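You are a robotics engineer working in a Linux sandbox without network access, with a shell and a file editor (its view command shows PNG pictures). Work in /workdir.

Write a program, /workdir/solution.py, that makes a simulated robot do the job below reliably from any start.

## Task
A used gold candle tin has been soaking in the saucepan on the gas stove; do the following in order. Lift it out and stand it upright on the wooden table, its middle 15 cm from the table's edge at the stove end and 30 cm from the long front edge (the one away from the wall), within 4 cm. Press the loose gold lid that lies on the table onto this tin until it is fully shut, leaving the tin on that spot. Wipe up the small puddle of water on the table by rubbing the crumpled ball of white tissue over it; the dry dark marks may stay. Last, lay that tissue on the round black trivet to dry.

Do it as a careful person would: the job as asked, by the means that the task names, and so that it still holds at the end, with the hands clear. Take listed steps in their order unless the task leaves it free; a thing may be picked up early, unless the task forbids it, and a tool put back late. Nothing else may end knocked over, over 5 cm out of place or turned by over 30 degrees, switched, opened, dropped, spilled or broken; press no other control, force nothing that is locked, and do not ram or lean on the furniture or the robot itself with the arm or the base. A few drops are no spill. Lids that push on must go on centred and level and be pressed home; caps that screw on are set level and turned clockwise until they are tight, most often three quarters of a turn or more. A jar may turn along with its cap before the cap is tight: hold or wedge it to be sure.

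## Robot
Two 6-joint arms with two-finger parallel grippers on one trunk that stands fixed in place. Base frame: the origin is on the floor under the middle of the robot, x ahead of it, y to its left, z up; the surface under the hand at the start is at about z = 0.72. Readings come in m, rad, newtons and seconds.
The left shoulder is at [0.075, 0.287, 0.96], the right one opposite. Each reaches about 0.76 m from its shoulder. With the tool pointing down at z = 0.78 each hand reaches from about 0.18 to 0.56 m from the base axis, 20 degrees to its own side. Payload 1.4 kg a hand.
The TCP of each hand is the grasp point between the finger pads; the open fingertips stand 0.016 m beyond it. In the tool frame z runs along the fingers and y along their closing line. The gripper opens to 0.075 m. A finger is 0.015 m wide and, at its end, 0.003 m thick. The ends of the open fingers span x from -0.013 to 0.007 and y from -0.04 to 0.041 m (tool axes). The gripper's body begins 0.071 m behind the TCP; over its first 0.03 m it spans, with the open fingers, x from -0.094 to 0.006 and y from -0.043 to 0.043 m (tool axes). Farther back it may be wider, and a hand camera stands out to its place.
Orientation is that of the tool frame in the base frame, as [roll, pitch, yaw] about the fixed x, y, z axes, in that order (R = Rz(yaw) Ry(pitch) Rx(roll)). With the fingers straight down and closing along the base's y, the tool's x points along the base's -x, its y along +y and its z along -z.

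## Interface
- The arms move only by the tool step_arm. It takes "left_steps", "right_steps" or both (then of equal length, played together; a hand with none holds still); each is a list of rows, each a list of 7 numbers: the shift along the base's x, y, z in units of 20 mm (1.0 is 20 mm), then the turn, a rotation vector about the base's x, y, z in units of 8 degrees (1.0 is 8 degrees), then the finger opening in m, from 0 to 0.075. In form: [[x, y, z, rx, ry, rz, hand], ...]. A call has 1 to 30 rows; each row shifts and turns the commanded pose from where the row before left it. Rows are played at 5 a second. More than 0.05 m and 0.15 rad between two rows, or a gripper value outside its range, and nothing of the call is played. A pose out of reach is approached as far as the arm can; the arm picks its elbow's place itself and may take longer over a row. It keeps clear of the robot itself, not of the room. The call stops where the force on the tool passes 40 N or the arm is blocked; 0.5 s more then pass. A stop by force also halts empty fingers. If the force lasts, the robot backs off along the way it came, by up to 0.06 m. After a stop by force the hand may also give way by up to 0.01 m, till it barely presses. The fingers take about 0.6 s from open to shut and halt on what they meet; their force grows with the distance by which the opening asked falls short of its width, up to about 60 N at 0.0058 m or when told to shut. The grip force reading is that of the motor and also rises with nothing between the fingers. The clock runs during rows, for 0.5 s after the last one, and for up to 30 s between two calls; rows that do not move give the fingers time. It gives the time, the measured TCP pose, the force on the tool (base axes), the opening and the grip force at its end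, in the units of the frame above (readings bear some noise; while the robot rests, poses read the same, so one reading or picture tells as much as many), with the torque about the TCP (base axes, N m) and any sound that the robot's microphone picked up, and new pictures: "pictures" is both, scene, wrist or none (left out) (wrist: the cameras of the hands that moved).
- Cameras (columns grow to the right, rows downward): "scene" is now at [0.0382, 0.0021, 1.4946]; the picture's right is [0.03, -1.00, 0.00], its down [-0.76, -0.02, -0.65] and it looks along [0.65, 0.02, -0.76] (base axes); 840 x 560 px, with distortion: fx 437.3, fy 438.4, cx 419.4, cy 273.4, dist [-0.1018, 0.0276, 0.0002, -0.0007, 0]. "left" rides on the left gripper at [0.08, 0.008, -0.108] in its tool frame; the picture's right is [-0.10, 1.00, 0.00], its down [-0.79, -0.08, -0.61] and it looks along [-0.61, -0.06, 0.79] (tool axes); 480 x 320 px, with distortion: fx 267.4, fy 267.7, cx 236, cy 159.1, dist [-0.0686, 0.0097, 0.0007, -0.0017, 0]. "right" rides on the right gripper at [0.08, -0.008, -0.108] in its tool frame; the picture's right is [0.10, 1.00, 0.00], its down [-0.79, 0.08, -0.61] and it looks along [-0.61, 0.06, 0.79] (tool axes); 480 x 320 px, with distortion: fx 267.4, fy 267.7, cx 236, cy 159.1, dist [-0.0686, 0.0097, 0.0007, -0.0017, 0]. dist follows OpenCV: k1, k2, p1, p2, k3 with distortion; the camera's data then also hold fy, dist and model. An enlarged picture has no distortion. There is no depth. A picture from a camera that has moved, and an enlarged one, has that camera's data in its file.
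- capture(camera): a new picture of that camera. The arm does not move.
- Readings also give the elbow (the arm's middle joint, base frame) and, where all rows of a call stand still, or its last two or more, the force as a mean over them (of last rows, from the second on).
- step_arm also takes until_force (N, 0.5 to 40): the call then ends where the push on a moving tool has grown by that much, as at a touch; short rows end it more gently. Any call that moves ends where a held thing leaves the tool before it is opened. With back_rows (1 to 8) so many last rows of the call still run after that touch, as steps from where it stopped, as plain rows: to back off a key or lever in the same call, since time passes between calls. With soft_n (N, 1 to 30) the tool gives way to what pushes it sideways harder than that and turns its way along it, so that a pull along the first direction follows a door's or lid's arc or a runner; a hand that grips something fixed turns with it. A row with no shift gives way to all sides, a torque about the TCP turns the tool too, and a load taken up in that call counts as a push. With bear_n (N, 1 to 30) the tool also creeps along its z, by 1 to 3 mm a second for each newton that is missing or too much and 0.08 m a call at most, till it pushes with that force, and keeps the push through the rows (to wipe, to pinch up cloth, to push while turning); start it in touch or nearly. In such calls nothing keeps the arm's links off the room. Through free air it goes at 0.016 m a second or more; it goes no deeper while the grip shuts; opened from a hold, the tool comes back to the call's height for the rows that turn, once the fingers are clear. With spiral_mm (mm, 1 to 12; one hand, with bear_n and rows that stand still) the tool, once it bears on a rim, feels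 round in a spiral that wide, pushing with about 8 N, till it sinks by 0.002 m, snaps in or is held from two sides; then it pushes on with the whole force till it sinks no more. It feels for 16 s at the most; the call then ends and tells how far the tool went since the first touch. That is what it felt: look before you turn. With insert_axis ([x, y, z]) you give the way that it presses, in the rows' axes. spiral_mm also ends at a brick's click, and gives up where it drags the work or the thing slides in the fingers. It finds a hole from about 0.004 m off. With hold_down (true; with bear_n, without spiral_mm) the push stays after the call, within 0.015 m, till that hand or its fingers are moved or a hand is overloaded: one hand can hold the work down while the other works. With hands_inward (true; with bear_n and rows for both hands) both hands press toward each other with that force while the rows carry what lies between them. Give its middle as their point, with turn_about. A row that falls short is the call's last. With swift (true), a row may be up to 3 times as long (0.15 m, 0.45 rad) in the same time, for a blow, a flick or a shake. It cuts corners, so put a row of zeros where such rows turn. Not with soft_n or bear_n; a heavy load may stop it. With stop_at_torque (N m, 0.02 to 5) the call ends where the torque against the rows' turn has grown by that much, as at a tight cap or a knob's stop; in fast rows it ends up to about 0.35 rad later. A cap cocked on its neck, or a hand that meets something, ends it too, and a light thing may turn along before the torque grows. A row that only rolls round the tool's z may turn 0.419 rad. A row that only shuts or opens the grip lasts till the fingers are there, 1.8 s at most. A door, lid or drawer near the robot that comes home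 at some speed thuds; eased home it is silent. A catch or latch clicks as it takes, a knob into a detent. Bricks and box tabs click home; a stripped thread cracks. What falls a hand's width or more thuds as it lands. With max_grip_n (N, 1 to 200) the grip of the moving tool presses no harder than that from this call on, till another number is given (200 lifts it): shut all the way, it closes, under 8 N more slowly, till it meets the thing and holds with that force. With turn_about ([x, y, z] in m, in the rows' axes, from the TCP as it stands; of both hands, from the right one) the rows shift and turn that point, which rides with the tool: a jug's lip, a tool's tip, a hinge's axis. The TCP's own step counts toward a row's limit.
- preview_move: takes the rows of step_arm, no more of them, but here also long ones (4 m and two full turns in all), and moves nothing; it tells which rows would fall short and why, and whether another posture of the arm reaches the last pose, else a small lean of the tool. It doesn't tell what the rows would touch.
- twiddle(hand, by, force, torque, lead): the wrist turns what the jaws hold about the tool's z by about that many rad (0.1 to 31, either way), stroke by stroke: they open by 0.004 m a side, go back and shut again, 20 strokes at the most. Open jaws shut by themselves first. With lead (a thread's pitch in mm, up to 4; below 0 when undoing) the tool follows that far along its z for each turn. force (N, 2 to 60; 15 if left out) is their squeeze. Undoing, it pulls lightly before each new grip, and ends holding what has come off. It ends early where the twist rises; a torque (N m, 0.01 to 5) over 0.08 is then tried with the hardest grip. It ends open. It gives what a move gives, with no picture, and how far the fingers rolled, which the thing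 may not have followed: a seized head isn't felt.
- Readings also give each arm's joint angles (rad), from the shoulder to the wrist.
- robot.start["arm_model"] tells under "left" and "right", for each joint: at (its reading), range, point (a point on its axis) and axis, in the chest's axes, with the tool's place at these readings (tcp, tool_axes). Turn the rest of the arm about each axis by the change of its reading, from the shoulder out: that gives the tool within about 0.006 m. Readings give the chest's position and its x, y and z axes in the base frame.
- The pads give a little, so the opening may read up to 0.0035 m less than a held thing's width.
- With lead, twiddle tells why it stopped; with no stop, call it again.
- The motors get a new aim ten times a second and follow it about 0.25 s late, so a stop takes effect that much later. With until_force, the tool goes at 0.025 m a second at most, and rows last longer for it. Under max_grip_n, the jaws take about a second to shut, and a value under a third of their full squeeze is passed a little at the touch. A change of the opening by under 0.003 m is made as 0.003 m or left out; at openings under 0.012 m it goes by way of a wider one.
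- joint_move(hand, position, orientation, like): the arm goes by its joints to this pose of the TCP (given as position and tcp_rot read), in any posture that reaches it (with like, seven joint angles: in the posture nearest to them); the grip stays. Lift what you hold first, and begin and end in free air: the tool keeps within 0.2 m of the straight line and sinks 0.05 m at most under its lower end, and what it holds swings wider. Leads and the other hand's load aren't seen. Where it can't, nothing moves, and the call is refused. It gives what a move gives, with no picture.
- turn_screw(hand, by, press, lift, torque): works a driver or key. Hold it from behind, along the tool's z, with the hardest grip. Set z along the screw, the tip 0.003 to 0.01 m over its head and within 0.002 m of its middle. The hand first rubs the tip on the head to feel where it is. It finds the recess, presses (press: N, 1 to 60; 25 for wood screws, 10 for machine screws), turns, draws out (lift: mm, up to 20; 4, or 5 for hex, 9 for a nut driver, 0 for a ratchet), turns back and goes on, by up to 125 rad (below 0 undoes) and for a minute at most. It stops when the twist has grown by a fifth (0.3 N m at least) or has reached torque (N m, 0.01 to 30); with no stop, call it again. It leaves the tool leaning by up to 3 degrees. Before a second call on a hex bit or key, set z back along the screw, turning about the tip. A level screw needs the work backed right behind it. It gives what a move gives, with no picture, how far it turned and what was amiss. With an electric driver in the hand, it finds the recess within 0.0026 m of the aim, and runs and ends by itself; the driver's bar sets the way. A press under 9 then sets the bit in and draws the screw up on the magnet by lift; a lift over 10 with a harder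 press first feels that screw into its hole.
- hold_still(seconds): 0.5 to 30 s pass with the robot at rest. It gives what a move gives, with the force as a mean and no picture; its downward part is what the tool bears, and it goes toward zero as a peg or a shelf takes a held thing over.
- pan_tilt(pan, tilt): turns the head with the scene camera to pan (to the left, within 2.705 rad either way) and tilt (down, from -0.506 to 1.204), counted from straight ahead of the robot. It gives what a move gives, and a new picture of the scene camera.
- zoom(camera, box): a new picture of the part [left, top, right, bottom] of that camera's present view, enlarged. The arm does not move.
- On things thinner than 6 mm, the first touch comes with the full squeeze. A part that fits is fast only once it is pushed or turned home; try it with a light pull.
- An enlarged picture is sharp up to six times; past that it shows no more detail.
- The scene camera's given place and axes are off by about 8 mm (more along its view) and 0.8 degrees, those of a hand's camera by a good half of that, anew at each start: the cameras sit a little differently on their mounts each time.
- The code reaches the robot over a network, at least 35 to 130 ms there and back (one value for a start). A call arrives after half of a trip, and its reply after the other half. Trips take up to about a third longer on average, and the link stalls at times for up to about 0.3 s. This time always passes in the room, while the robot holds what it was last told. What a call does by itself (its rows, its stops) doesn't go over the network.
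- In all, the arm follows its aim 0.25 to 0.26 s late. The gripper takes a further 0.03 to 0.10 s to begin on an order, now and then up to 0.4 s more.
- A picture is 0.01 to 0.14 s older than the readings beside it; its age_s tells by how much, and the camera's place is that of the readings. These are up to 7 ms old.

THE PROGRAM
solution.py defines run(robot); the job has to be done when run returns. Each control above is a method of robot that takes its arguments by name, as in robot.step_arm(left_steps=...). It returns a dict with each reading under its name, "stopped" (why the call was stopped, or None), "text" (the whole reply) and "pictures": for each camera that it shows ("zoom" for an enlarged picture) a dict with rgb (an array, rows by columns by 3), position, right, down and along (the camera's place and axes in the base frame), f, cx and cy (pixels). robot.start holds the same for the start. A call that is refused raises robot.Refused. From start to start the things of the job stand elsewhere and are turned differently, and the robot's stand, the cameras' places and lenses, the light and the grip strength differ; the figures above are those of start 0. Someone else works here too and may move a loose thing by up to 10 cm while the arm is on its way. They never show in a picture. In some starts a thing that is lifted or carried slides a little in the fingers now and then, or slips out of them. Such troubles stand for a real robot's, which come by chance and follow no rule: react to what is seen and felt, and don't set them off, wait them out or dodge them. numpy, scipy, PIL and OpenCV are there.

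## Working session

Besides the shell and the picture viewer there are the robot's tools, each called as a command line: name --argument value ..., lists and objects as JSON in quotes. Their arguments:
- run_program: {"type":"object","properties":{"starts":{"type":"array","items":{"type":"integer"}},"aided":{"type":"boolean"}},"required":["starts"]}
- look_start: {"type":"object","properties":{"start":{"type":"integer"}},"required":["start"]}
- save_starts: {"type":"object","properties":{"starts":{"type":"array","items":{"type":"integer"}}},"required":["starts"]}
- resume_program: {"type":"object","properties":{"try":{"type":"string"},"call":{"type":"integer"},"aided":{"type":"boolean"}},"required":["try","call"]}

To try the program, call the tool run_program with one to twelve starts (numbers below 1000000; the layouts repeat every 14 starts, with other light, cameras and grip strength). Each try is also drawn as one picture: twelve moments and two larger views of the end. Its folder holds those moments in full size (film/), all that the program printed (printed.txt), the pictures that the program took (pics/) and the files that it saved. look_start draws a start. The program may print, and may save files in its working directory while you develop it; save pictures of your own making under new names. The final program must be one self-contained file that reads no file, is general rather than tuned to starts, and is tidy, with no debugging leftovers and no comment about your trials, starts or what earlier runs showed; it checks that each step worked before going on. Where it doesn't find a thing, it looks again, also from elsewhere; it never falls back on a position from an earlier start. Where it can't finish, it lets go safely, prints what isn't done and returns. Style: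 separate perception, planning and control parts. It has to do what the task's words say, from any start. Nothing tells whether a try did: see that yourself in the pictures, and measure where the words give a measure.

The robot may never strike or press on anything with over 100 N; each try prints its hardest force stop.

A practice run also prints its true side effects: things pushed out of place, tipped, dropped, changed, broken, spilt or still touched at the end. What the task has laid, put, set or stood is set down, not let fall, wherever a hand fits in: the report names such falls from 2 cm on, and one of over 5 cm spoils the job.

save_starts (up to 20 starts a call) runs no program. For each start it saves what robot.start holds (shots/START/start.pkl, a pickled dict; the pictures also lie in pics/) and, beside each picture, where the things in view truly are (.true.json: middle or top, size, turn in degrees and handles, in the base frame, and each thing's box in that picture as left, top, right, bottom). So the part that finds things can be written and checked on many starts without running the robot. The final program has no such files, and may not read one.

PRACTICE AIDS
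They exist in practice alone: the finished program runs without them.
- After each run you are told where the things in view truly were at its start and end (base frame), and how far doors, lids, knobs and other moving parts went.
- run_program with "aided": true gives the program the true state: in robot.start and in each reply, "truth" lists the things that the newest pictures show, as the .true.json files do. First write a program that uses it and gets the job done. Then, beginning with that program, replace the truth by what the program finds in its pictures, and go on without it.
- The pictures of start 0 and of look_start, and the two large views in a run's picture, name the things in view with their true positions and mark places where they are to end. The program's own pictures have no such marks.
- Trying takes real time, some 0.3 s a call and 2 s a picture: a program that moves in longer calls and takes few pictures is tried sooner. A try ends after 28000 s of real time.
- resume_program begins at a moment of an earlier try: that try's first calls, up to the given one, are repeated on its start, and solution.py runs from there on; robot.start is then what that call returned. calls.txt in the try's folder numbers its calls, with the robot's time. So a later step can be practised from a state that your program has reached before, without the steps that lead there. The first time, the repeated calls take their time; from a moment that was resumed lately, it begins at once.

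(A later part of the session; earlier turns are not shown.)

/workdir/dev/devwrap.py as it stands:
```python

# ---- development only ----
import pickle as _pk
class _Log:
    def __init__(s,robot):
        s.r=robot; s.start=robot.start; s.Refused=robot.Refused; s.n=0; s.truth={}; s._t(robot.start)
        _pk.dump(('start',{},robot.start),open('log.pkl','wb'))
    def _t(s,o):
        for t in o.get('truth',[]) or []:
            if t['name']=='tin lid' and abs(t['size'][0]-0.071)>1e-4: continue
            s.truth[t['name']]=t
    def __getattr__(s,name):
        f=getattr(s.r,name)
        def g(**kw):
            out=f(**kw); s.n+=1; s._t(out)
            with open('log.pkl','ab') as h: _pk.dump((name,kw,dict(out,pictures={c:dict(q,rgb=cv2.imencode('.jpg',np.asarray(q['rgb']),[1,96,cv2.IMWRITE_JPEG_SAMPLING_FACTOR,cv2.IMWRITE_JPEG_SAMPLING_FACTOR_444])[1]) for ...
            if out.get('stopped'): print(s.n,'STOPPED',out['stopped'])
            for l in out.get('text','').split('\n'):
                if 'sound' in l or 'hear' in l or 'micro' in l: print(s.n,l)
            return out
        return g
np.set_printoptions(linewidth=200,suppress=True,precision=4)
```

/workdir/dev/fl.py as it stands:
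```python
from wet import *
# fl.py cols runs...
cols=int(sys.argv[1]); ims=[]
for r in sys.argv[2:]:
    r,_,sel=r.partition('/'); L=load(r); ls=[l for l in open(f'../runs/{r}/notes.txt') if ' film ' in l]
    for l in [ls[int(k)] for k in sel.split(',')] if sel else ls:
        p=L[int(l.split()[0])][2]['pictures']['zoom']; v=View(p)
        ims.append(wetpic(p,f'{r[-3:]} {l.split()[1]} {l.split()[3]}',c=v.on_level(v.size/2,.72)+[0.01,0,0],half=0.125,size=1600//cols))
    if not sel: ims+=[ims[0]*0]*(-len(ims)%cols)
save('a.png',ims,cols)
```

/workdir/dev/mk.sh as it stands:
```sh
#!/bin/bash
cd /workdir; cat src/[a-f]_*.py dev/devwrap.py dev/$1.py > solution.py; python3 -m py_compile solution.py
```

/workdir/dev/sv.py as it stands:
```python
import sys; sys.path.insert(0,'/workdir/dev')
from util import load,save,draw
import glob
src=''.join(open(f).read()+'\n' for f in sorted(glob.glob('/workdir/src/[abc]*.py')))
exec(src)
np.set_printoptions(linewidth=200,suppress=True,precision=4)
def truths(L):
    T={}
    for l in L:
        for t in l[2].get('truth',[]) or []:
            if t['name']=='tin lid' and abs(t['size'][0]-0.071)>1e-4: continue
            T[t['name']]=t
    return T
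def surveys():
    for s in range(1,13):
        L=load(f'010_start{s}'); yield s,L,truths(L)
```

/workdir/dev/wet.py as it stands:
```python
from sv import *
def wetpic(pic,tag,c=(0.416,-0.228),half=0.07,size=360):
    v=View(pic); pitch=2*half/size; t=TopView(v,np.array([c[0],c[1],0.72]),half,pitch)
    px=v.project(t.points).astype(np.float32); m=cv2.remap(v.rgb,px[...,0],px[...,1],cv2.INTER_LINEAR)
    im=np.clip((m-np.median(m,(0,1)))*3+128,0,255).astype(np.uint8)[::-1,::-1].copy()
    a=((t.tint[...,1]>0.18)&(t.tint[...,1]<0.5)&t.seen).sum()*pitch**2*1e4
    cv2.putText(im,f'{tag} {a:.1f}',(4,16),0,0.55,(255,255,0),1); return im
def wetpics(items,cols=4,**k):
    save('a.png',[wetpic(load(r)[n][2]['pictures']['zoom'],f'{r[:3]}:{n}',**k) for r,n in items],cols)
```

run_program --starts '[71,72,73,74,75,76,77,78]' --aided true

```text
start 71: the program ran to its end; ended at 170 s after 121 calls; force stops 0; side effects: none; picture: runs/047_start71/film.png
truly, at the start (base frame, m): used tin middle [0.424, 0.269, 0.775], turned -45.0 degrees; table middle top [0.636, -0.141, 0.72], turned -45.0 degrees; crumpled tissue middle [0.694, -0.121, 0.729], its own corners [[0.648, -0.115, 0.726], [0.698, -0.155, 0.72], [0.734, -0.123, 0.72], [0.691, -0.089, 0.721]], 61% lying open; trivet top [0.574, -0.397, 0.738], turned -117.0 degrees; saucepan middle [0.467, 0.212, 0.785], turned -57.0 degrees; tin lid middle [0.615, -0.007, 0.726], turned -45.0 degrees; trivet middle [0.574, -0.397, 0.729], turned -117.0 degrees; gas knob middle [0.308, 0.248, 0.644], turned to -0.0 degrees (shut 0.0, open -120.0)
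truly, at the end (base frame, m): used tin middle [0.491, -0.043, 0.747], turned -85.0 degrees; table middle top [0.636, -0.141, 0.72], turned -45.0 degrees; crumpled tissue middle [0.694, -0.121, 0.729], its own corners [[0.648, -0.115, 0.726], [0.698, -0.155, 0.72], [0.734, -0.123, 0.72], [0.691, -0.089, 0.721]], 61% lying open; trivet top [0.574, -0.397, 0.738], turned -117.0 degrees; saucepan middle [0.467, 0.212, 0.785], turned -57.0 degrees; gas knob middle [0.308, 0.248, 0.644], turned to -0.0 degrees (shut 0.0, open -120.0); trivet middle [0.574, -0.397, 0.729], turned -117.0 degrees
truly, parts that move: gas knob turns from 0 (shut) to -120 (open) degrees: -0 at the start, -0 to -0 on the way, -0 at the end; lighter button slides from 0 (shut) to 4 (open) mm: -0 at the start, -0 to -0 on the way, -0 at the end
114 heard: snap
121 end 0 snap

start 72: the program ran to its end; ended at 172 s after 117 calls; force stops 0; side effects: none; picture: runs/047_start72/film.png
truly, at the start (base frame, m): used tin middle [0.389, 0.233, 0.775], turned -45.0 degrees; table middle top [0.601, -0.177, 0.72], turned -45.0 degrees; crumpled tissue middle [0.658, -0.157, 0.729], its own corners [[0.613, -0.15, 0.726], [0.663, -0.19, 0.72], [0.699, -0.158, 0.72], [0.656, -0.124, 0.721]], 61% lying open; tin lid middle [0.58, -0.042, 0.726], turned -45.0 degrees; trivet middle [0.583, -0.315, 0.729], turned 44.0 degrees; saucepan middle [0.431, 0.176, 0.785], turned -57.0 degrees; lighter middle [0.69, -0.062, 0.726], turned -15.0 degrees; gas knob middle [0.272, 0.213, 0.644], turned to -0.0 degrees (shut 0.0, open -120.0); tin lid middle [0.701, 0.035, 0.751], turned -43.0 degrees; candle tin middle [0.701, 0.035, 0.738], turned -43.0 degrees; tin lid middle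 [0.704, 0.103, 0.769], turned -51.0 degrees
truly, at the end (base frame, m): used tin middle [0.438, -0.09, 0.747], turned -83.0 degrees; table middle top [0.601, -0.177, 0.72], turned -45.0 degrees; crumpled tissue middle [0.658, -0.157, 0.729], its own corners [[0.613, -0.15, 0.726], [0.663, -0.19, 0.72], [0.699, -0.158, 0.72], [0.656, -0.124, 0.721]], 61% lying open; trivet top [0.583, -0.315, 0.738], turned 44.0 degrees; saucepan middle [0.431, 0.176, 0.785], turned -57.0 degrees; gas knob middle [0.272, 0.213, 0.644], turned to -0.0 degrees (shut 0.0, open -120.0)
truly, parts that move: gas knob turns from 0 (shut) to -120 (open) degrees: -0 at the start, -0 to -0 on the way, -0 at the end; lighter button slides from 0 (shut) to 4 (open) mm: -0 at the start, -0 to -0 on the way, -0 at the end
110 heard: snap
117 end 0 snap

start 73: the program ran to its end; ended at 167 s after 111 calls; force stops 0; side effects: none; picture: runs/047_start73/film.png
truly, at the start (base frame, m): used tin middle [0.424, 0.198, 0.775], turned -45.0 degrees; table middle top [0.636, -0.212, 0.72], turned -45.0 degrees; crumpled tissue middle [0.694, -0.192, 0.729], its own corners [[0.648, -0.185, 0.726], [0.698, -0.226, 0.72], [0.734, -0.194, 0.72], [0.691, -0.159, 0.721]], 61% lying open; trivet top [0.607, -0.387, 0.738], turned 22.0 degrees; saucepan middle [0.467, 0.141, 0.785], turned -57.0 degrees; gas knob middle [0.308, 0.178, 0.644], turned to -0.0 degrees (shut 0.0, open -120.0); tin lid middle [0.615, -0.078, 0.726], turned -45.0 degrees; trivet middle [0.607, -0.387, 0.729], turned 22.0 degrees
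truly, at the end (base frame, m): used tin middle [0.485, -0.115, 0.747], turned -72.0 degrees; table middle top [0.636, -0.212, 0.72], turned -45.0 degrees; crumpled tissue middle [0.694, -0.192, 0.729], its own corners [[0.648, -0.185, 0.726], [0.698, -0.226, 0.72], [0.734, -0.194, 0.72], [0.691, -0.159, 0.721]], 61% lying open; trivet top [0.607, -0.387, 0.738], turned 22.0 degrees; saucepan middle [0.467, 0.141, 0.785], turned -57.0 degrees
truly, parts that move: gas knob turns from 0 (shut) to -120 (open) degrees: -0 at the start, -0 to -0 on the way, -0 at the end; lighter button slides from 0 (shut) to 4 (open) mm: -0 at the start, -0 to -0 on the way, -0 at the end
105 heard: snap
111 end 0 snap

start 74: the program ran to its end; ended at 131 s after 89 calls; force stops 0; side effects: none; picture: runs/047_start74/film.png
truly, at the start (base frame, m): used tin middle [0.389, 0.234, 0.775], turned -45.0 degrees; table middle top [0.601, -0.177, 0.72], turned -45.0 degrees; crumpled tissue middle [0.658, -0.156, 0.729], its own corners [[0.613, -0.15, 0.726], [0.663, -0.19, 0.72], [0.699, -0.158, 0.72], [0.656, -0.124, 0.721]], 61% lying open; trivet top [0.601, -0.442, 0.738], turned -17.0 degrees; saucepan middle [0.431, 0.176, 0.785], turned -57.0 degrees; gas knob middle [0.272, 0.213, 0.644], turned to -0.0 degrees (shut 0.0, open -120.0); tin lid middle [0.58, -0.042, 0.726], turned -45.0 degrees
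truly, at the end (base frame, m): used tin middle [0.451, -0.085, 0.747], turned -83.0 degrees; table middle top [0.601, -0.177, 0.72], turned -45.0 degrees; crumpled tissue middle [0.658, -0.156, 0.729], its own corners [[0.613, -0.15, 0.726], [0.663, -0.19, 0.72], [0.699, -0.158, 0.72], [0.656, -0.124, 0.721]], 61% lying open; trivet top [0.601, -0.442, 0.738], turned -17.0 degrees; saucepan middle [0.431, 0.176, 0.785], turned -57.0 degrees; gas knob middle [0.272, 0.213, 0.644], turned to -0.0 degrees (shut 0.0, open -120.0)
truly, parts that move: gas knob turns from 0 (shut) to -120 (open) degrees: -0 at the start, -0 to -0 on the way, -0 at the end; lighter button slides from 0 (shut) to 4 (open) mm: -0 at the start, -0 to -0 on the way, -0 at the end
82 heard: snap
89 end 0 snap

start 75: the program ran to its end; ended at 161 s after 113 calls; force stops 0; side effects: none; picture: runs/047_start75/film.png
truly, at the start (base frame, m): used tin middle [0.389, 0.233, 0.775], turned -45.0 degrees; table middle top [0.601, -0.177, 0.72], turned -45.0 degrees; crumpled tissue middle [0.658, -0.157, 0.729], its own corners [[0.613, -0.15, 0.726], [0.663, -0.19, 0.72], [0.699, -0.158, 0.72], [0.656, -0.124, 0.721]], 61% lying open; trivet top [0.552, -0.356, 0.738], turned 71.0 degrees; trivet middle [0.552, -0.356, 0.729], turned 71.0 degrees; tin lid middle [0.58, -0.042, 0.726], turned -45.0 degrees; saucepan middle [0.431, 0.176, 0.785], turned -57.0 degrees; lighter middle [0.69, -0.062, 0.726], turned -15.0 degrees; gas knob middle [0.272, 0.213, 0.644], turned to -0.0 degrees (shut 0.0, open -120.0); tin lid middle [0.701, 0.035, 0.751], turned -43.0 degrees; candle tin middle [0.701, 0.035, 0.738], turned -43.0 degrees
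truly, at the end (base frame, m): used tin middle [0.443, -0.08, 0.747], turned -82.0 degrees; table middle top [0.601, -0.177, 0.72], turned -45.0 degrees; crumpled tissue middle [0.658, -0.157, 0.729], its own corners [[0.613, -0.15, 0.726], [0.663, -0.19, 0.72], [0.699, -0.158, 0.72], [0.656, -0.124, 0.721]], 61% lying open; trivet top [0.552, -0.356, 0.738], turned 71.0 degrees; saucepan middle [0.431, 0.176, 0.785], turned -57.0 degrees; gas knob middle [0.272, 0.213, 0.644], turned to -0.0 degrees (shut 0.0, open -120.0); trivet middle [0.552, -0.356, 0.729], turned 71.0 degrees
truly, parts that move: gas knob turns from 0 (shut) to -120 (open) degrees: -0 at the start, -0 to -0 on the way, -0 at the end; lighter button slides from 0 (shut) to 4 (open) mm: -0 at the start, -0 to -0 on the way, -0 at the end
106 heard: snap
113 end 0 snap

start 76: the program ran to its end; ended at 165 s after 111 calls; force stops 0; side effects: none; picture: runs/047_start76/film.png
truly, at the start (base frame, m): used tin middle [0.389, 0.233, 0.775], turned -45.0 degrees; table middle top [0.601, -0.177, 0.72], turned -45.0 degrees; crumpled tissue middle [0.658, -0.157, 0.729], its own corners [[0.613, -0.15, 0.726], [0.663, -0.19, 0.72], [0.699, -0.158, 0.72], [0.656, -0.124, 0.721]], 61% lying open; trivet top [0.527, -0.438, 0.738], turned -136.0 degrees; saucepan middle [0.431, 0.176, 0.785], turned -57.0 degrees; gas knob middle [0.272, 0.213, 0.644], turned to -0.0 degrees (shut 0.0, open -120.0); tin lid middle [0.58, -0.042, 0.726], turned -45.0 degrees; pen cap middle [0.623, 0.198, 0.724], turned -108.0 degrees; tin lid middle [0.677, 0.226, 0.769], turned -47.0 degrees; bottle cap middle [0.692, 0.158, 0.772], turned -37.0 degrees; fineliner pen middle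 [0.66, 0.187, 0.724], turned -108.0 degrees; tin lid middle [0.704, 0.103, 0.769], turned -51.0 degrees; oil bottle middle [0.692, 0.158, 0.749], turned -37.0 degrees; candle tin middle [0.677, 0.226, 0.747], turned -47.0 degrees; tin lid middle [0.701, 0.035, 0.751], turned -43.0 degrees; bottle cap middle [0.716, 0.165, 0.772], turned 75.0 degrees
truly, at the end (base frame, m): used tin middle [0.447, -0.1, 0.747], turned -84.0 degrees; table middle top [0.601, -0.177, 0.72], turned -45.0 degrees; crumpled tissue middle [0.658, -0.157, 0.729], its own corners [[0.613, -0.15, 0.726], [0.663, -0.19, 0.72], [0.699, -0.158, 0.72], [0.656, -0.124, 0.721]], 61% lying open; trivet top [0.527, -0.438, 0.738], turned -136.0 degrees; saucepan middle [0.431, 0.176, 0.785], turned -57.0 degrees; trivet middle [0.527, -0.438, 0.729], turned -136.0 degrees; gas knob middle [0.272, 0.213, 0.644], turned to -0.0 degrees (shut 0.0, open -120.0)
truly, parts that move: gas knob turns from 0 (shut) to -120 (open) degrees: -0 at the start, -0 to -0 on the way, -0 at the end; lighter button slides from 0 (shut) to 4 (open) mm: -0 at the start, -0 to -0 on the way, -0 at the end
104 heard: snap
111 end 0 snap

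start 77: the program ran to its end; ended at 169 s after 111 calls; force stops 0; side effects: none; picture: runs/047_start77/film.png
truly, at the start (base frame, m): used tin middle [0.389, 0.234, 0.775], turned -45.0 degrees; table middle top [0.601, -0.177, 0.72], turned -45.0 degrees; crumpled tissue middle [0.658, -0.156, 0.729], its own corners [[0.613, -0.15, 0.726], [0.663, -0.19, 0.72], [0.699, -0.158, 0.72], [0.656, -0.124, 0.721]], 61% lying open; trivet top [0.545, -0.445, 0.738], turned -167.0 degrees; saucepan middle [0.431, 0.176, 0.785], turned -57.0 degrees; gas knob middle [0.272, 0.213, 0.644], turned to -0.0 degrees (shut 0.0, open -120.0); pen cap middle [0.623, 0.198, 0.724], turned -108.0 degrees; tin lid middle [0.58, -0.042, 0.726], turned -45.0 degrees; tin lid middle [0.677, 0.226, 0.769], turned -47.0 degrees; bottle cap middle [0.691, 0.158, 0.772], turned -37.0 degrees; fineliner pen middle [0.66, 0.188, 0.724], turned -108.0 degrees; candle tin middle [0.677, 0.226, 0.747], turned -47.0 degrees; oil bottle middle [0.691, 0.158, 0.749], turned -37.0 degrees; tin lid middle [0.704, 0.104, 0.769], turned -51.0 degrees; bottle cap middle [0.716, 0.165, 0.772], turned 75.0 degrees; candle tin middle [0.704, 0.104, 0.747], turned -51.0 degrees
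truly, at the end (base frame, m): used tin middle [0.443, -0.076, 0.747], turned -77.0 degrees; table middle top [0.601, -0.177, 0.72], turned -45.0 degrees; crumpled tissue middle [0.658, -0.156, 0.729], its own corners [[0.613, -0.15, 0.726], [0.663, -0.19, 0.72], [0.699, -0.158, 0.72], [0.656, -0.124, 0.721]], 61% lying open; trivet top [0.545, -0.445, 0.738], turned -167.0 degrees; saucepan middle [0.431, 0.176, 0.785], turned -57.0 degrees; trivet middle [0.545, -0.445, 0.729], turned -167.0 degrees; gas knob middle [0.272, 0.213, 0.644], turned to -0.0 degrees (shut 0.0, open -120.0)
truly, parts that move: gas knob turns from 0 (shut) to -120 (open) degrees: -0 at the start, -0 to -0 on the way, -0 at the end; lighter button slides from 0 (shut) to 4 (open) mm: -0 at the start, -0 to -0 on the way, -0 at the end
105 heard: snap
111 end 0 snap

start 78: the program ran to its end; ended at 131 s after 90 calls; force stops 0; side effects: none; picture: runs/047_start78/film.png
truly, at the start (base frame, m): used tin middle [0.389, 0.233, 0.775], turned -45.0 degrees; table middle top [0.601, -0.177, 0.72], turned -45.0 degrees; crumpled tissue middle [0.658, -0.157, 0.729], its own corners [[0.613, -0.15, 0.726], [0.663, -0.19, 0.72], [0.699, -0.158, 0.72], [0.656, -0.124, 0.721]], 61% lying open; trivet top [0.564, -0.346, 0.738], turned -20.0 degrees; saucepan middle [0.431, 0.176, 0.785], turned -57.0 degrees; tin lid middle [0.58, -0.042, 0.726], turned -45.0 degrees; trivet middle [0.564, -0.346, 0.729], turned -20.0 degrees; gas knob middle [0.272, 0.213, 0.644], turned to -0.0 degrees (shut 0.0, open -120.0); lighter middle [0.69, -0.062, 0.726], turned -15.0 degrees; pen cap middle [0.623, 0.198, 0.724], turned -108.0 degrees; bottle cap middle [0.692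, 0.158, 0.772], turned -37.0 degrees; tin lid middle [0.677, 0.226, 0.769], turned -47.0 degrees; tin lid middle [0.701, 0.035, 0.751], turned -43.0 degrees; tin lid middle [0.704, 0.103, 0.769], turned -51.0 degrees; fineliner pen middle [0.66, 0.187, 0.724], turned -108.0 degrees; oil bottle middle [0.692, 0.158, 0.749], turned -37.0 degrees
truly, at the end (base frame, m): used tin middle [0.44, -0.097, 0.747], turned -77.0 degrees; table middle top [0.601, -0.177, 0.72], turned -45.0 degrees; crumpled tissue middle [0.658, -0.157, 0.729], its own corners [[0.613, -0.15, 0.726], [0.663, -0.19, 0.72], [0.699, -0.158, 0.72], [0.656, -0.124, 0.721]], 61% lying open; trivet top [0.564, -0.346, 0.738], turned -20.0 degrees; saucepan middle [0.431, 0.176, 0.785], turned -57.0 degrees; gas knob middle [0.272, 0.213, 0.644], turned to -0.0 degrees (shut 0.0, open -120.0); trivet middle [0.564, -0.346, 0.729], turned -20.0 degrees
truly, parts that move: gas knob turns from 0 (shut) to -120 (open) degrees: -0 at the start, -0 to -0 on the way, -0 at the end
84 heard: snap
90 end 0 snap
```

```bash
cd /workdir; rm -rf src_bak2; cp -r src src_bak2; dev/mk.sh j1
```

```text
(no output)
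```

run_program --starts '[79,85]' --aided true

```text
start 79: the program ran to its end; ended at 501 s after 253 calls; force stops 0; side effects: none; picture: runs/048_start79/film.png
truly, at the start (base frame, m): used tin middle [0.389, 0.233, 0.775], turned -45.0 degrees; table middle top [0.601, -0.177, 0.72], turned -45.0 degrees; crumpled tissue middle [0.658, -0.157, 0.729], its own corners [[0.613, -0.15, 0.726], [0.663, -0.19, 0.72], [0.699, -0.158, 0.72], [0.656, -0.124, 0.721]], 61% lying open; trivet top [0.598, -0.319, 0.738], turned 108.0 degrees; saucepan middle [0.431, 0.176, 0.785], turned -57.0 degrees; gas knob middle [0.272, 0.213, 0.644], turned to -0.0 degrees (shut 0.0, open -120.0); pen cap middle [0.623, 0.198, 0.724], turned -108.0 degrees; tin lid middle [0.58, -0.042, 0.726], turned -45.0 degrees; tin lid middle [0.677, 0.226, 0.769], turned -47.0 degrees; bottle cap middle [0.692, 0.158, 0.772], turned -37.0 degrees; fineliner pen middle [0.66, 0.187, 0.724], turned -108.0 degrees; tin lid middle [0.704, 0.103, 0.769], turned -51.0 degrees; oil bottle middle [0.692, 0.158, 0.749], turned -37.0 degrees; candle tin middle [0.677, 0.226, 0.747], turned -47.0 degrees; bottle cap middle [0.716, 0.165, 0.772], turned 75.0 degrees; candle tin middle [0.704, 0.103, 0.747], turned -51.0 degrees
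truly, at the end (base frame, m): used tin middle [0.438, -0.101, 0.747], turned -29.0 degrees; table middle top [0.601, -0.177, 0.72], turned -45.0 degrees; crumpled tissue middle [0.599, -0.311, 0.746], its own corners [[0.572, -0.327, 0.747], [0.607, -0.3, 0.74], [0.625, -0.316, 0.749], [0.591, -0.288, 0.744]], 24% lying open; trivet top [0.598, -0.319, 0.738], turned 108.0 degrees; saucepan middle [0.432, 0.177, 0.785], turned -57.0 degrees; gas knob middle [0.272, 0.213, 0.644], turned to -0.0 degrees (shut 0.0, open -120.0)
truly, parts that move: gas knob turns from 0 (shut) to -120 (open) degrees: -0 at the start, -0 to -0 on the way, -0 at the end; lighter button slides from 0 (shut) to 4 (open) mm: -0 at the start, -0 to -0 on the way, -0 at the end; scale power button slides from 0 (shut) to 1 (open) mm: -0 at the start, -0 to -0 on the way, -0 at the end; scale light button slides from 0 (shut) to 1 (open) mm: -0 at the start, -0 to -0 on the way, -0 at the end; notebook cover turns from 0 (shut) to 178 (open) degrees: -0 at the start, -0 to -0 on the way, -0 at the end
Setback: the fingers do not get round the tin
120 heard: snap
253 end 7 snap

start 85: the program ran to its end; ended at 465 s after 238 calls; force stops 0; side effects: none; picture: runs/048_start85/film.png
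truly, at the start (base frame, m): used tin middle [0.424, 0.269, 0.775], turned -45.0 degrees; table middle top [0.636, -0.141, 0.72], turned -45.0 degrees; crumpled tissue middle [0.694, -0.121, 0.729], its own corners [[0.648, -0.115, 0.726], [0.698, -0.155, 0.72], [0.734, -0.123, 0.72], [0.691, -0.089, 0.721]], 61% lying open; trivet top [0.574, -0.397, 0.738], turned -117.0 degrees; saucepan middle [0.467, 0.212, 0.785], turned -57.0 degrees; gas knob middle [0.308, 0.248, 0.644], turned to -0.0 degrees (shut 0.0, open -120.0); bottle cap middle [0.748, 0.361, 0.907], turned -45.0 degrees
truly, at the end (base frame, m): used tin middle [0.485, -0.046, 0.747], turned -82.0 degrees; table middle top [0.636, -0.141, 0.72], turned -45.0 degrees; crumpled tissue middle [0.581, -0.403, 0.747], its own corners [[0.551, -0.393, 0.748], [0.571, -0.408, 0.739], [0.597, -0.405, 0.748], [0.596, -0.386, 0.749]], 23% lying open; trivet top [0.574, -0.397, 0.738], turned -117.0 degrees; saucepan middle [0.467, 0.212, 0.785], turned -57.0 degrees; gas knob middle [0.308, 0.248, 0.644], turned to -0.0 degrees (shut 0.0, open -120.0); trivet middle [0.574, -0.397, 0.729], turned -117.0 degrees
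truly, parts that move: gas knob turns from 0 (shut) to -120 (open) degrees: -0 at the start, -0 to -0 on the way, -0 at the end; lighter button slides from 0 (shut) to 4 (open) mm: -0 at the start, -0 to -0 on the way, -0 at the end; scale power button slides from 0 (shut) to 1 (open) mm: -0 at the start, -0 to -0 on the way, -0 at the end; scale tare button slides from 0 (shut) to 1 (open) mm: -0 at the start, -0 to -0 on the way, -0 at the end; scale light button slides from 0 (shut) to 1 (open) mm: -0 at the start, -0 to -0 on the way, -0 at the end; notebook cover turns from 0 (shut) to 178 (open) degrees: -0 at the start, -0 to -0 on the way, -0 at the end
106 heard: snap
238 end 7 snap
```

```bash
cd /workdir; head -24 runs/048_start79/notes.txt; for s in 79 85; do grep -e ' film ' -e ' rub ' -e pinched -e 'trivet' runs/048_start$s/notes.txt; done; cd dev; python3 fl.py 6 048_start79 048_start85
```

```text
4 t=8   guess tin [0.394 0.236 0.802] 0.055 [0.394  0.2338 0.802 ] 0.95 True
4 t=8 tin tin [0.394  0.2338 0.802 ] 0.95 spot [ 0.4456 -0.0941  0.72  ] off 0.3319
4 t=8 plan [ 26.     -11.2339 -46.3314]
7 t=16 calib left True [3.1 1.  0.2]
11 t=21   sight tin [0.3803 0.25   0.7966] [0.1 1.2] sup 0.93 moved [-13.7  16.2  -5.4] tool [15.2 13.  81.9]
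13 t=23   sight tin [0.3762 0.2598 0.7979] [0.  1.2] sup 0.83 moved [-4.1  9.8  1.3] tool [20.8  8.3 31.5]
15 t=25   sight tin [0.376  0.2598 0.7984] [0.3 1.1] sup 0.88 moved [-0.3  0.   0.5] tool [ 9.3 -0.3 21.6]
19 t=32 Setback the fingers do not get round the tin
23 t=37   guess tin [0.394  0.1238 0.774 ] 0.06 [0.3581 0.1466 0.774 ] 0.26 True
24 t=37   guess tin [0.394 0.236 0.802] 0.055 [0.3805 0.2617 0.802 ] 0.95 True
24 t=37 tin tin [0.3805 0.2617 0.802 ] 0.95 spot [ 0.4456 -0.0941  0.72  ] off 0.3617
24 t=37 plan [ 24.     -61.8341 -46.3314]
27 t=46   sight tin [0.3753 0.2562 0.7986] [0.3 2.2] sup 0.96 moved [-5.1 -5.4 -3.4] tool [-2.6 -4.6 89.1]
29 t=48   sight tin [0.375  0.2574 0.7987] [0.5 2.1] sup 0.88 moved [-0.3  1.2  0.1] tool [15.   2.2 35.9]
31 t=50   sight tin [0.3751 0.2588 0.7992] [0.6 2. ] sup 0.85 moved [0.1 1.4 0.5] tool [ 9.5  0.9 22.4]
35 t=57   sight tin [0.3744 0.2583 0.9214] [0.4 1.8] sup 0.82 moved [-0.4 -0.7  0.5] tool [-6.6 -0.2 -8.9]
39 t=64   sight tin [ 0.4303 -0.1008  0.8063] [0.2 2. ] sup 0.71 moved [ 0.1 -0.1 -0. ] tool [-6.7 -0.2 -8.9]
54 t=87   guess tin [ 0.4394 -0.0974  0.774 ] 0.06 [ 0.4346 -0.1045  0.774 ] 0.94 True
54 t=87 tin tin [ 0.4346 -0.1045  0.774 ] 0.94 spot [ 0.4456 -0.0941  0.72  ] off 0.0152
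56 t=88   guess lid [ 0.584 -0.044  0.732] 0.025 [ 0.5841 -0.0449  0.732 ] 0.96 False
56 t=88 plan [34.     50.9436] [ 0.5841 -0.0449  0.732 ]
59 t=94 calib right True [ 8.1  0.9 -3.2]
63 t=100   sight lid [ 0.5805 -0.0375  0.7265] [ 1.9 -0.5] sup 0.93 moved [-3.6  7.4 -5.5] tool [-2.2  6.1 92.4]
65 t=102   sight lid [ 0.5796 -0.0371  0.7284] [ 1.9 -0.4] sup 0.89 moved [-0.9  0.4  1.9] tool [14.6  1.9 36. ]
131 t=191 tissue [ 0.6617 -0.1607  0.73  ] 37 trivet [ 0.598 -0.322  0.738]
146 t=215   pinched [ 0.6311 -0.1617  0.7388] [ 3.2  0.2 -4.7] 0.0017
150 t=221 film 13.8 of 12.9 share 0.99 drops 13.8
160 t=234   rub [4. 0. 0.] [8. 0. 0.] lead [ 30. -20.   0.] offset [-0.001   0.003  -0.0011]
165 t=258   rub [8. 0. 0.] [18.  0.  0.] lead [ 30. -20.   0.] offset [-0.001   0.003  -0.0011]
172 t=293   rub [18.  0.  0.] [ 19. -75.   0.] lead [ 30. -20.   0.] offset [-0.001   0.003  -0.0011]
180 t=320 film 6.5 of 12.9 share 0.24 drops 6.5
186 t=330   rub [14. 12. -0.] [-51.  48.  -0.] lead [30. 16.  0.] offset [-0.001   0.003  -0.0011]
194 t=361 film 5.6 of 12.9 share 0.18 drops 4.3
200 t=371   rub [ 21. -22.  -0.] [-43. -61.  -0.] lead [30. 11.  0.] offset [-0.001   0.003  -0.0011]
208 t=400 film 12.6 of 12.9 share 0.24 drops 8.5
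214 t=410   rub [-19. -46.  -0.] [-78.   1.  -0.] lead [30. 10.  0.] offset [-0.001   0.003  -0.0011]
222 t=438 film 13.0 of 12.9 share 0.27 drops 4.2
228 t=448   rub [-10.  19.  -0.] [-84.  30.  -0.] lead [30. 12.  0.] offset [-0.001   0.003  -0.0011]
236 t=478 film 15.9 of 12.9 share 0.23 drops 4.2
239 t=481   trivet [ 0.598 -0.32   0.738] 0.94 [-0.9395 -0.3424  0.    ] 20.0
253 t=500 tissue [ 0.613 -0.321  0.73 ] 20 trivet [ 0.598 -0.32   0.738]
116 t=164 tissue [ 0.7046 -0.1137  0.73  ] 37 trivet [ 0.584 -0.386  0.738]
132 t=191   pinched [ 0.669  -0.1297  0.7274] [  7.5   0.2 -10.9] 0.0015
136 t=198 film 13.6 of 12.6 share 0.99 drops 13.6
145 t=208   rub [4. 0. 0.] [8. 0. 0.] lead [30.  0.  0.] offset [-0.0069 -0.0113 -0.0023]
150 t=231   rub [8. 0. 0.] [18.  0.  0.] lead [30.  0.  0.] offset [-0.0069 -0.0113 -0.0023]
157 t=265   rub [18.  0.  0.] [ 26. -75.   0.] lead [30.  0.  0.] offset [-0.0069 -0.0113 -0.0023]
165 t=292 film 13.2 of 12.6 share 0.37 drops 13.2
171 t=302   rub [ 6. 15. -0.] [-38.  76.  -0.] lead [30.  0.  0.] offset [-0.0069 -0.0113 -0.0023]
179 t=329 film 7.2 of 12.6 share 0.08 drops 4.9
185 t=339   rub [ 25. -34.  -0.] [-42. -66.  -0.] lead [30.  0.  0.] offset [-0.0069 -0.0113 -0.0023]
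193 t=366 film 6.2 of 12.6 share 0.08 drops 2.8
199 t=376   rub [ -5. -35.  -0.] [-78. -17.  -0.] lead [ 30. -12.   0.] offset [-0.0069 -0.0113 -0.0023]
207 t=406 film 6.8 of 12.6 share 0.07 drops 3.1
213 t=416   rub [-23. -55.  -0.] [ -15. -129.   -0.] lead [30.  0.  0.] offset [-0.0069 -0.0113 -0.0023]
221 t=442 film 8.4 of 12.6 share 0.08 drops 4.6
224 t=445   trivet [ 0.584 -0.386  0.738] 0.94 [-0.8831  0.4692  0.    ] 20.0
238 t=464 tissue [ 0.6081 -0.4049  0.73  ] 23 trivet [ 0.584 -0.386  0.738]
```

View /workdir/dev/a.png

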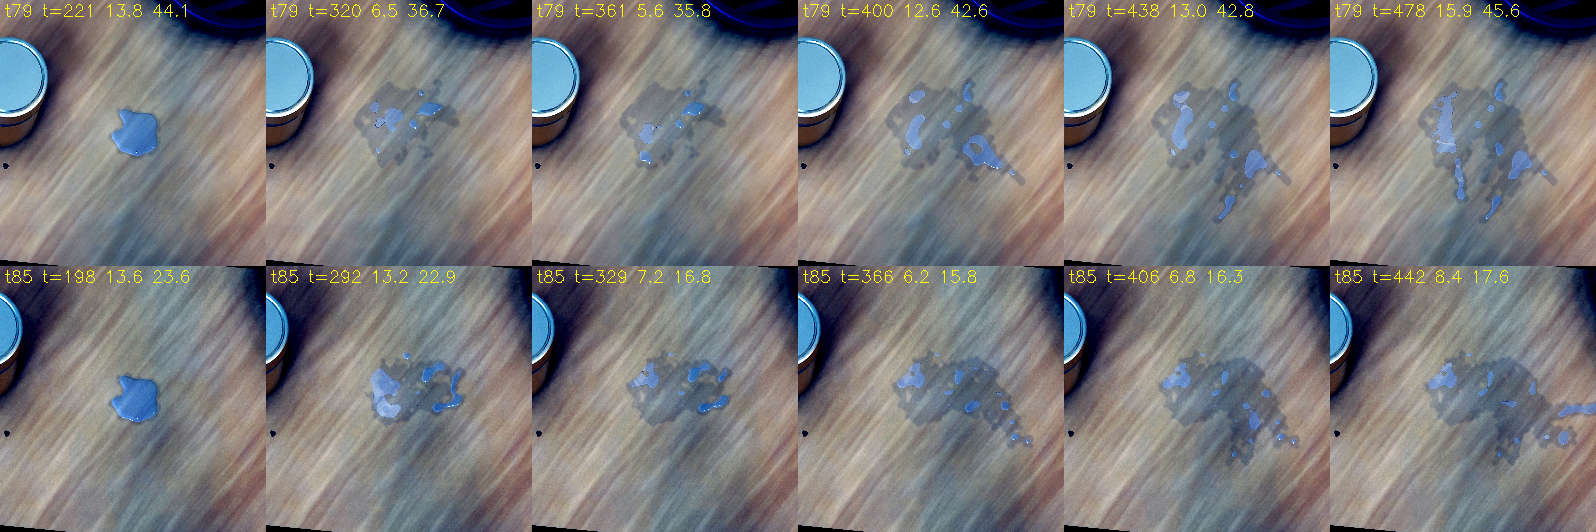

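```bash
cd /workdir; for f in j2 j3 j4 j5 j6 j7 j8; do echo "== $f"; cat dev/$f.py | cut -c1-220 | head -40; done; cat dev/wet.py; ls runs | awk -F_ '{a[$1]=a[$1]" "$2} END{for(k in a) print k,a[k]}' | sort | sed 's/start//g' | tr '\n' ';'
```

```text
== j2
exec(open('/workdir/dev/j1.py').read())
import os
def run(robot):
    global _b,_job
    _b=_Log(robot); job=_job=Job(_b); start=int(os.getcwd().split('start')[-1]) if 'start' in os.getcwd() else -1
    print(os.getcwd())
    hand=job.right; job.left.clear(); hand.clear(); lo=job.lookout; lo.survey(*lo.HEAD_POSES[0]); r=np.radians
    tissue=lo.tissue(lo.scene.table.spot); water=lo.puddle(); trivet,across=lo.trivet()
    hand.offset=at_height(np.array(_b.truth['crumpled tissue']['centre'])-tissue.centre,-0.006)
    tin=Ring(lo.scene.table.spot+0.056*UP,UP,0.036)
    variant=int(abs(robot.start['right_position'][0])*1e4)
    print('key',variant)
    job.pinch_tissue(tin,tissue,trivet,-0.85)
    yaw=hand.kinematics.bearing(water.centre); H=heading(yaw); S=heading(yaw+np.pi/2); W=water.centre+hand.offset
    def film(tag):
        hand.rise(); hand.go(at_height(water.centre + 0.14 * heading(yaw - 1.05), hand.safe_z), hand.pose()[1]); f=lo.film(water.centre,0.08); note('film',tag,round(f.area*1e4,1)); tissue_truth(hand); return f
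    def peek(): lo.enlarge(water.centre,0.08); tissue_truth(hand)
    axes=tool_axes(yaw,r(10)); T=axes@TIP
    if variant==KEY:
        hand.cross_over(W-0.05*H-T,axes,0.15); peek()
        hand.go(W-0.04*H-T+0.04*UP,axes,0.08); hand.go(W-0.027*H-T+0.008*UP,axes,0.03); peek(); hand.touch_down(0.03); z=hand.pose()[0][2]+0.002; peek()
        hand.trace([at_height(W-0.027*H-T+0.007*heading(a),z) for a in np.arange(0,6*np.pi,np.pi/6)],axes,0.012); peek()
        hand.trace([at_height(W-0.015*H-T+0.02*heading(a),z) for a in np.arange(0,6*np.pi,np.pi/6)],axes,0.03); peek()
    else:
        axes=tool_axes(yaw,r(30)); T=axes@TIP
        hand.cross_over(W-0.03*H-T,axes,0.15); peek()
        hand.go(W-0.03*H-T+0.006*UP,axes,0.06); hand.fingers(0.022); hand.lift(0.03); peek()
        axes=tool_axes(yaw,r(4)); T=axes@TIP
        c=at_height(np.array(_b.truth['crumpled tissue']['centre']),W[2])
        hand.go(c-T+0.03*UP,axes); hand.go(c-T+0.008*UP,axes,0.04); hand.touch_down(0.03); z=hand.pose()[0][2]; peek()
        hand.trace([at_height(W-T+0.008*heading(a),z-0.001) for a in np.arange(0,6*np.pi,np.pi/6)],axes,0.015); peek()
        hand.trace([at_height(W-T+0.02*heading(a),z-0.001) for a in np.arange(0,6*np.pi,np.pi/6)],axes,0.03); peek()
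        hand.lift(0.03); hand.fingers(OPEN); peek()
        c=at_height(np.array(_b.truth['crumpled tissue']['centre']),W[2])-0.02*H
        hand.go(c-T+0.03*UP,axes); hand.go(c-T+0.008*UP,axes,0.04); hand.touch_down(0.03); z=hand.pose()[0][2]+0.002; hand.fingers(0.0,max_grip_n=15)
    for k in range(2):
        f=film(k)
        if k==1 or f.area<1e-4: break
        pts=wiping_strokes(f.points,yaw,0.008)+hand.offset-T; pts[:,2]=z
        hand.travel(pts[0]+0.004*UP,axes); hand.trace(pts,axes,0.06); peek()
== j3
exec(open('/workdir/dev/j1.py').read())
import os
def run(robot):
    global _b,_job
    _b=_Log(robot); job=_job=Job(_b); start=int(os.getcwd().split('start')[-1])
    hand=job.right; job.left.clear(); hand.clear(); lo=job.lookout; lo.survey(*lo.HEAD_POSES[0]); r=np.radians
    tissue=lo.tissue(lo.scene.table.spot); water=lo.puddle(); trivet,across=lo.trivet()
    hand.offset=at_height(np.array(_b.truth['crumpled tissue']['centre'])-tissue.centre,-0.006)
    tin=Ring(lo.scene.table.spot+0.056*UP,UP,0.036)
    job.pinch_tissue(tin,tissue,trivet,-0.85)
    yaw=hand.kinematics.bearing(water.centre); H=heading(yaw); S=heading(yaw+np.pi/2); W=water.centre+hand.offset
    def film(tag):
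        hand.rise(); hand.go(at_height(water.centre + 0.15 * heading(yaw - 1.25), hand.safe_z), hand.pose()[1]); f=lo.film(water.centre,0.09); note('film',tag,round(f.area*1e4,1)); tissue_truth(hand); return f
    def peek(): tissue_truth(hand); note('     rel', ((np.array(_b.truth['crumpled tissue']['centre'])-W)*1e3).round())
    axes=tool_axes(yaw,r(10)); T=axes@TIP
    hand.cross_over(W-0.05*H-T,axes,0.15); peek()
    hand.go(W-0.045*H-T+0.04*UP,axes,0.08); hand.go(W-0.04*H-T+0.008*UP,axes,0.03); hand.touch_down(0.03); z=hand.pose()[0][2]+0.002; peek()
    def spiral(P,r0,r1,n,v):
        hand.trace([at_height(P-T+(r0+(r1-r0)*a/(2*n*np.pi))*heading(a),z) for a in np.arange(0,2*n*np.pi,np.pi/6)],axes,v); peek()
    if start==32:
        spiral(W-0.037*H,0.004,0.012,5,0.01); spiral(W-0.03*H,0.012,0.02,2,0.015)
    else:
        spiral(W-0.037*H,0.005,0.012,3,0.03); spiral(W-0.03*H,0.012,0.022,4,0.06)
    for k in range(4):
        f=film(k)
        if k==3 or f.area<0.3e-4: break
        pts=f.points[::10]; d=np.linalg.norm(pts[:,None]-pts,axis=-1)<0.02; P=pts[d[d.sum(1).argmax()]].mean(0)+hand.offset; note('  aim',((P-W)*1e3).round())
        hand.cross_over(P-T,axes); hand.go(at_height(P+0.01*H-T,z+0.055),axes); hand.go(at_height(P-0.03*H-T,z+0.003),axes,0.04); peek()
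        spiral(P-0.03*H,0.004,0.014,3,0.015)
== j4
exec(open('/workdir/dev/j1.py').read())
import os
def run(robot):
    global _b,_job
    _b=_Log(robot); job=_job=Job(_b); start=int(os.getcwd().split('start')[-1])
    hand=job.right; job.left.clear(); hand.clear(); lo=job.lookout; lo.survey(*lo.HEAD_POSES[0]); r=np.radians
    tissue=lo.tissue(lo.scene.table.spot); water=job.puddle=lo.puddle(); trivet,across=lo.trivet()
    hand.offset=at_height(np.array(_b.truth['crumpled tissue']['centre'])-tissue.centre,-0.006)
    tin=Ring(lo.scene.table.spot+0.056*UP,UP,0.036)
    job.pinch_tissue(tin,tissue)
    yaw=hand.kinematics.bearing(water.centre); H=heading(yaw); D=lo.scene.table.spot+[0.02,0,0]; tin=Ring(np.array([0.6,0.1,0.77]),UP,0.03)
    def film(P,tag):
        hand.cross_over(water.centre + 0.16 * heading(yaw - 1.2), tool_axes(yaw,r(12))); f=lo.film(P,tin); note('film',tag,round(f.area*1e4,1)); return f
    def colour():
        p,a=hand.pose(); hand.look(Ring(p-0.03*UP,UP,0.04).points(8)); lo.enlarge(p-0.03*UP,0.05)
    if start==32:
        P=lo.scene.pan.rim.centre+hand.offset+[0.015,-0.055,0]; ax=tool_axes(hand.kinematics.bearing(P),r(36))
        P=at_height(lo.scene.pan.rim.centre+hand.offset,0.93)+0.058*heading(hand.kinematics.bearing(P)+r(90))-0.03*heading(hand.kinematics.bearing(P))
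        hand.go(np.array([0.45,-0.15,0.95]),tool_axes(0.3,r(36)),straight=False); hand.go(hand.kinematics.within_reach(P,ax),ax,straight=False); colour()
        for z in (0.83,0.81,0.795):
            hand.go(at_height(P,z),ax,0.04); job.link.call('hold_still',seconds=6); colour()
        hand.lift(0.135); colour(); job.link.call('hold_still',seconds=5); colour()
        hand.go(at_height(D,0.93),tool_axes(0.3,r(25)),straight=False)
    else:
        job.rub(water.centre,0.017,7,tin,trivet); f=film(water.centre,'W')
        job.rub(wettest(f),0.015,3,tin,trivet); f=film(water.centre,'W')
    job.rub(D,0.03,2,tin,trivet); film(D,'D'); colour()
    if start==32:
        job.rub(water.centre,0.015,3,tin,trivet); f=film(water.centre,'W')
    else:
        job.rub(wettest(f),0.015,3,tin,trivet); f=film(water.centre,'W')
    job.trivet=trivet; job.lay_tissue(); hand.clear(); lo.trivet()
== j5
exec(open('/workdir/dev/j1.py').read())
import os
def run(robot):
    global _b,_job
    _b=_Log(robot); job=_job=Job(_b); start=int(os.getcwd().split('start')[-1])
    hand=job.right; job.left.clear(); hand.clear(); lo=job.lookout; lo.survey(*lo.HEAD_POSES[0]); r=np.radians
    tissue=lo.tissue(lo.scene.table.spot); water=job.puddle=lo.puddle(); trivet,across=lo.trivet(); eye=job.left; W=water.centre
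    hand.offset=at_height(np.array(_b.truth['crumpled tissue']['centre'])-tissue.centre,-0.006)
    tin=Ring(np.array([0.6,0.1,0.77]),UP,0.03)
    ey=eye.kinematics.bearing(W); yaw=hand.kinematics.bearing(W); H=heading(yaw); S=heading(yaw+np.pi/2)
    eye.travel(W-0.2*heading(ey)+0.04*UP,tool_axes(ey,r(52))); eye.go(W-0.2*heading(ey)+0.028*UP,tool_axes(ey,r(52)))
    def peek(tag):
        eye.look(Ring(W+0.01*UP,UP,0.05).points(8),0.2); note('peek',tag)
    peek('start')
    job.pinch_tissue(tin,tissue)
    def film(tag):
        hand.cross_over(W + 0.16 * heading(yaw - 1.2), tool_axes(yaw,r(12))); f=lo.film(W,tin); note('film',tag,round(f.area*1e4,1)); peek(tag); return f
    axes=tool_axes(yaw,r(12))
    if start==32:
        note('gap',hand.fingers(0.0,max_grip_n=2),hand.read('grip_force'))
        job.rub(W,0.017,7,tin,trivet); peek('rubbed'); note('gap',hand.gap(),hand.read('grip_force')); f=film('rub0')
        if f.area>0:
            job.rub(wettest(f),0.015,3,tin,trivet); peek('rubbed'); f=film('rub1')
        P=W+hand.offset-0.03*H+0.03*S+0.11*UP
        hand.go(P,axes); eye.look(Ring(W+0.03*UP,UP,0.08).points(8),0.2); note('peek','hang'); note('gap',hand.fingers(0.0,max_grip_n=200),hand.read('grip_force'))
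        job.link.call('hold_still',seconds=8); peek('squeezed'); film('squeezed')
    else:
        job.rub(W,0.017,7,tin,trivet); peek('rubbed')
        hand.fingers(0.02); peek('opened')
        for k in range(3):
            job.link.call('hold_still',seconds=10); peek(f'still{k}'); hand.look()
        note('gap',hand.fingers(0.0,max_grip_n=2),hand.fingers(0.0),hand.read('grip_force')); peek('shut')
        film('after')
== j6
exec(open('/workdir/dev/rs.py').read())
def run(robot):
    job=resume(robot,[('032_start32',74)],[0.0129,-0.0004,-0.0026]); hand,eye,lo,W,r=job.right,job.left,job.lookout,job.puddle.centre,np.radians
    tin=Ring(np.array([0.6,0.1,0.77]),UP,0.03); yaw=hand.kinematics.bearing(W); H=heading(yaw); S=heading(yaw+np.pi/2); axes=tool_axes(yaw,r(12))
    def peek(tag):
        eye.look(Ring(W+0.01*UP+0.01*H,UP,0.05).points(8),0.2); note('peek',tag)
    def film(tag):
        hand.cross_over(W + 0.16 * heading(yaw - 1.2), axes); f=lo.film(W,tin); note('film',tag,round(f.area*1e4,1)); peek(tag); return f
    hand.fingers(0.0,max_grip_n=15)
    f=lo.film(W,tin); note('film','begin',round(f.area*1e4,1))
    for k in range(3):
        if f.area<0.2e-4: break
        P=wettest(f)-0.03*H+hand.offset-axes@TIP
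        hand.travel(P+0.06*UP+0.035*H,axes); hand.go(P-0.002*UP,axes,0.04); tissue_truth(hand,wettest(f)+hand.offset); peek(f'down{k}')
        if k==2: hand.fingers(0.02)
        job.link.call('hold_still',seconds=20); peek(f'held{k}')
        if k==2: hand.fingers(0.0)
        f=film(f'dab{k}')
== j7
exec(open('/workdir/dev/rs.py').read())
def run(robot):
    job=resume(robot,[('032_start32',74)],[0.0129,-0.0004,-0.0026]); hand,eye,lo,W,r=job.right,job.left,job.lookout,job.puddle.centre,np.radians
    tin=Ring(np.array([0.6,0.1,0.77]),UP,0.03); yaw=hand.kinematics.bearing(W); H=heading(yaw); S=heading(yaw+np.pi/2); axes=tool_axes(yaw,r(12))
    def peek(tag):
        eye.look(Ring(W+0.01*UP+0.01*H,UP,0.05).points(8),0.2); note('peek',tag)
    def film(tag):
        hand.cross_over(W + 0.16 * heading(yaw - 1.2), axes); f=lo.film(W-0.04*H,tin); note('film',tag,round(f.area*1e4,1)); peek(tag); return f
    hand.fingers(0.0,max_grip_n=15)
    f=lo.film(W-0.04*H,tin); note('film','begin',round(f.area*1e4,1))
    C=wettest(f)+hand.offset; P=C-0.025*H-axes@TIP
    hand.travel(P+0.06*UP+0.035*H,axes); hand.go(P+0.002*UP,axes,0.04); job.link.call('hold_still',seconds=5)
    hand.trace([P-0.11*H+0.001*UP],axes,0.007); tissue_truth(hand,W+hand.offset)
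    f=film('drag0')
    C=wettest(f)+hand.offset; P=C-0.025*H-axes@TIP; note('second',(C-W)@H,(C-W)@S)
    hand.travel(P+0.06*UP+0.035*H,axes); hand.go(P+0.002*UP,axes,0.04); job.link.call('hold_still',seconds=5)
    hand.trace([P-0.03*H-0.06*S+0.001*UP],axes,0.004); tissue_truth(hand,W+hand.offset)
    f=film('drag1')
== j8
exec(open('/workdir/dev/j1.py').read())
import os
def run(robot):
    global _b,_job,SOAK
    _b=_Log(robot); job=_job=Job(_b); start=int(os.getcwd().split('start')[-1])
    hand=job.right; job.left.clear(); hand.clear(); lo=job.lookout; lo.survey(*lo.HEAD_POSES[0])
    tissue=lo.tissue(lo.scene.table.spot); job.trivet,_=lo.trivet()
    hand.offset=at_height(np.array(_b.truth['crumpled tissue']['centre'])-tissue.centre,-0.006)
    tin=Ring(lo.scene.table.spot+0.056*UP,UP,0.036)
    SOAK=[(0.004,0.008,3,0.006),(0.008,0.018,3,0.008)] if start==32 else [(0.004,0.017,7,0.015)]
    job.lay_tissue=lambda:None
    job.wipe(tin,tissue)
from sv import *
def wetpic(pic,tag,c=(0.416,-0.228),half=0.07,size=360):
    v=View(pic); pitch=2*half/size; t=TopView(v,np.array([c[0],c[1],0.72]),half,pitch)
    px=v.project(t.points).astype(np.float32); m=cv2.remap(v.rgb,px[...,0],px[...,1],cv2.INTER_LINEAR)
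    im=np.clip((m-np.median(m,(0,1)))*3+128,0,255).astype(np.uint8)[::-1,::-1].copy()
    a=((t.tint[...,1]>0.18)&(t.tint[...,1]<0.5)&t.seen).sum()*pitch**2*1e4
    cv2.putText(im,f'{tag} {a:.1f}',(4,16),0,0.55,(255,255,0),1); return im
def wetpics(items,cols=4,**k):
    save('a.png',[wetpic(load(r)[n][2]['pictures']['zoom'],f'{r[:3]}:{n}',**k) for r,n in items],cols)
002  0;003  0;004  0;005  0;006  0;007  0;008  0;009  0;010  1 10 11 12 2 3 4 5 6 7 8 9;011  0;012  0;013  0;014  0;015  0;016  0;017  0;018  0;019  0;020  0;021  0;022  0;023  15 16 17 20;024  26 29 31 32 33 35;025  29 32;026  18 32;027  18 32;028  29 36 37 40;029  18 32;030  32;031  18 32;032  18 32;033  32;034  32;035  32;036  32;037  32;038  18 32;039  41 42 43 44 45 46 47 48 49 50 51 52;040  44 45 48 50;041  53 54 55 56 57 58 59 60 61 62 63 64;042  54 56 65 66 67 68 69 70;043  69;044  56;045  54;046  56;047  71 72 73 74 75 76 77 78;048  79 85;
```

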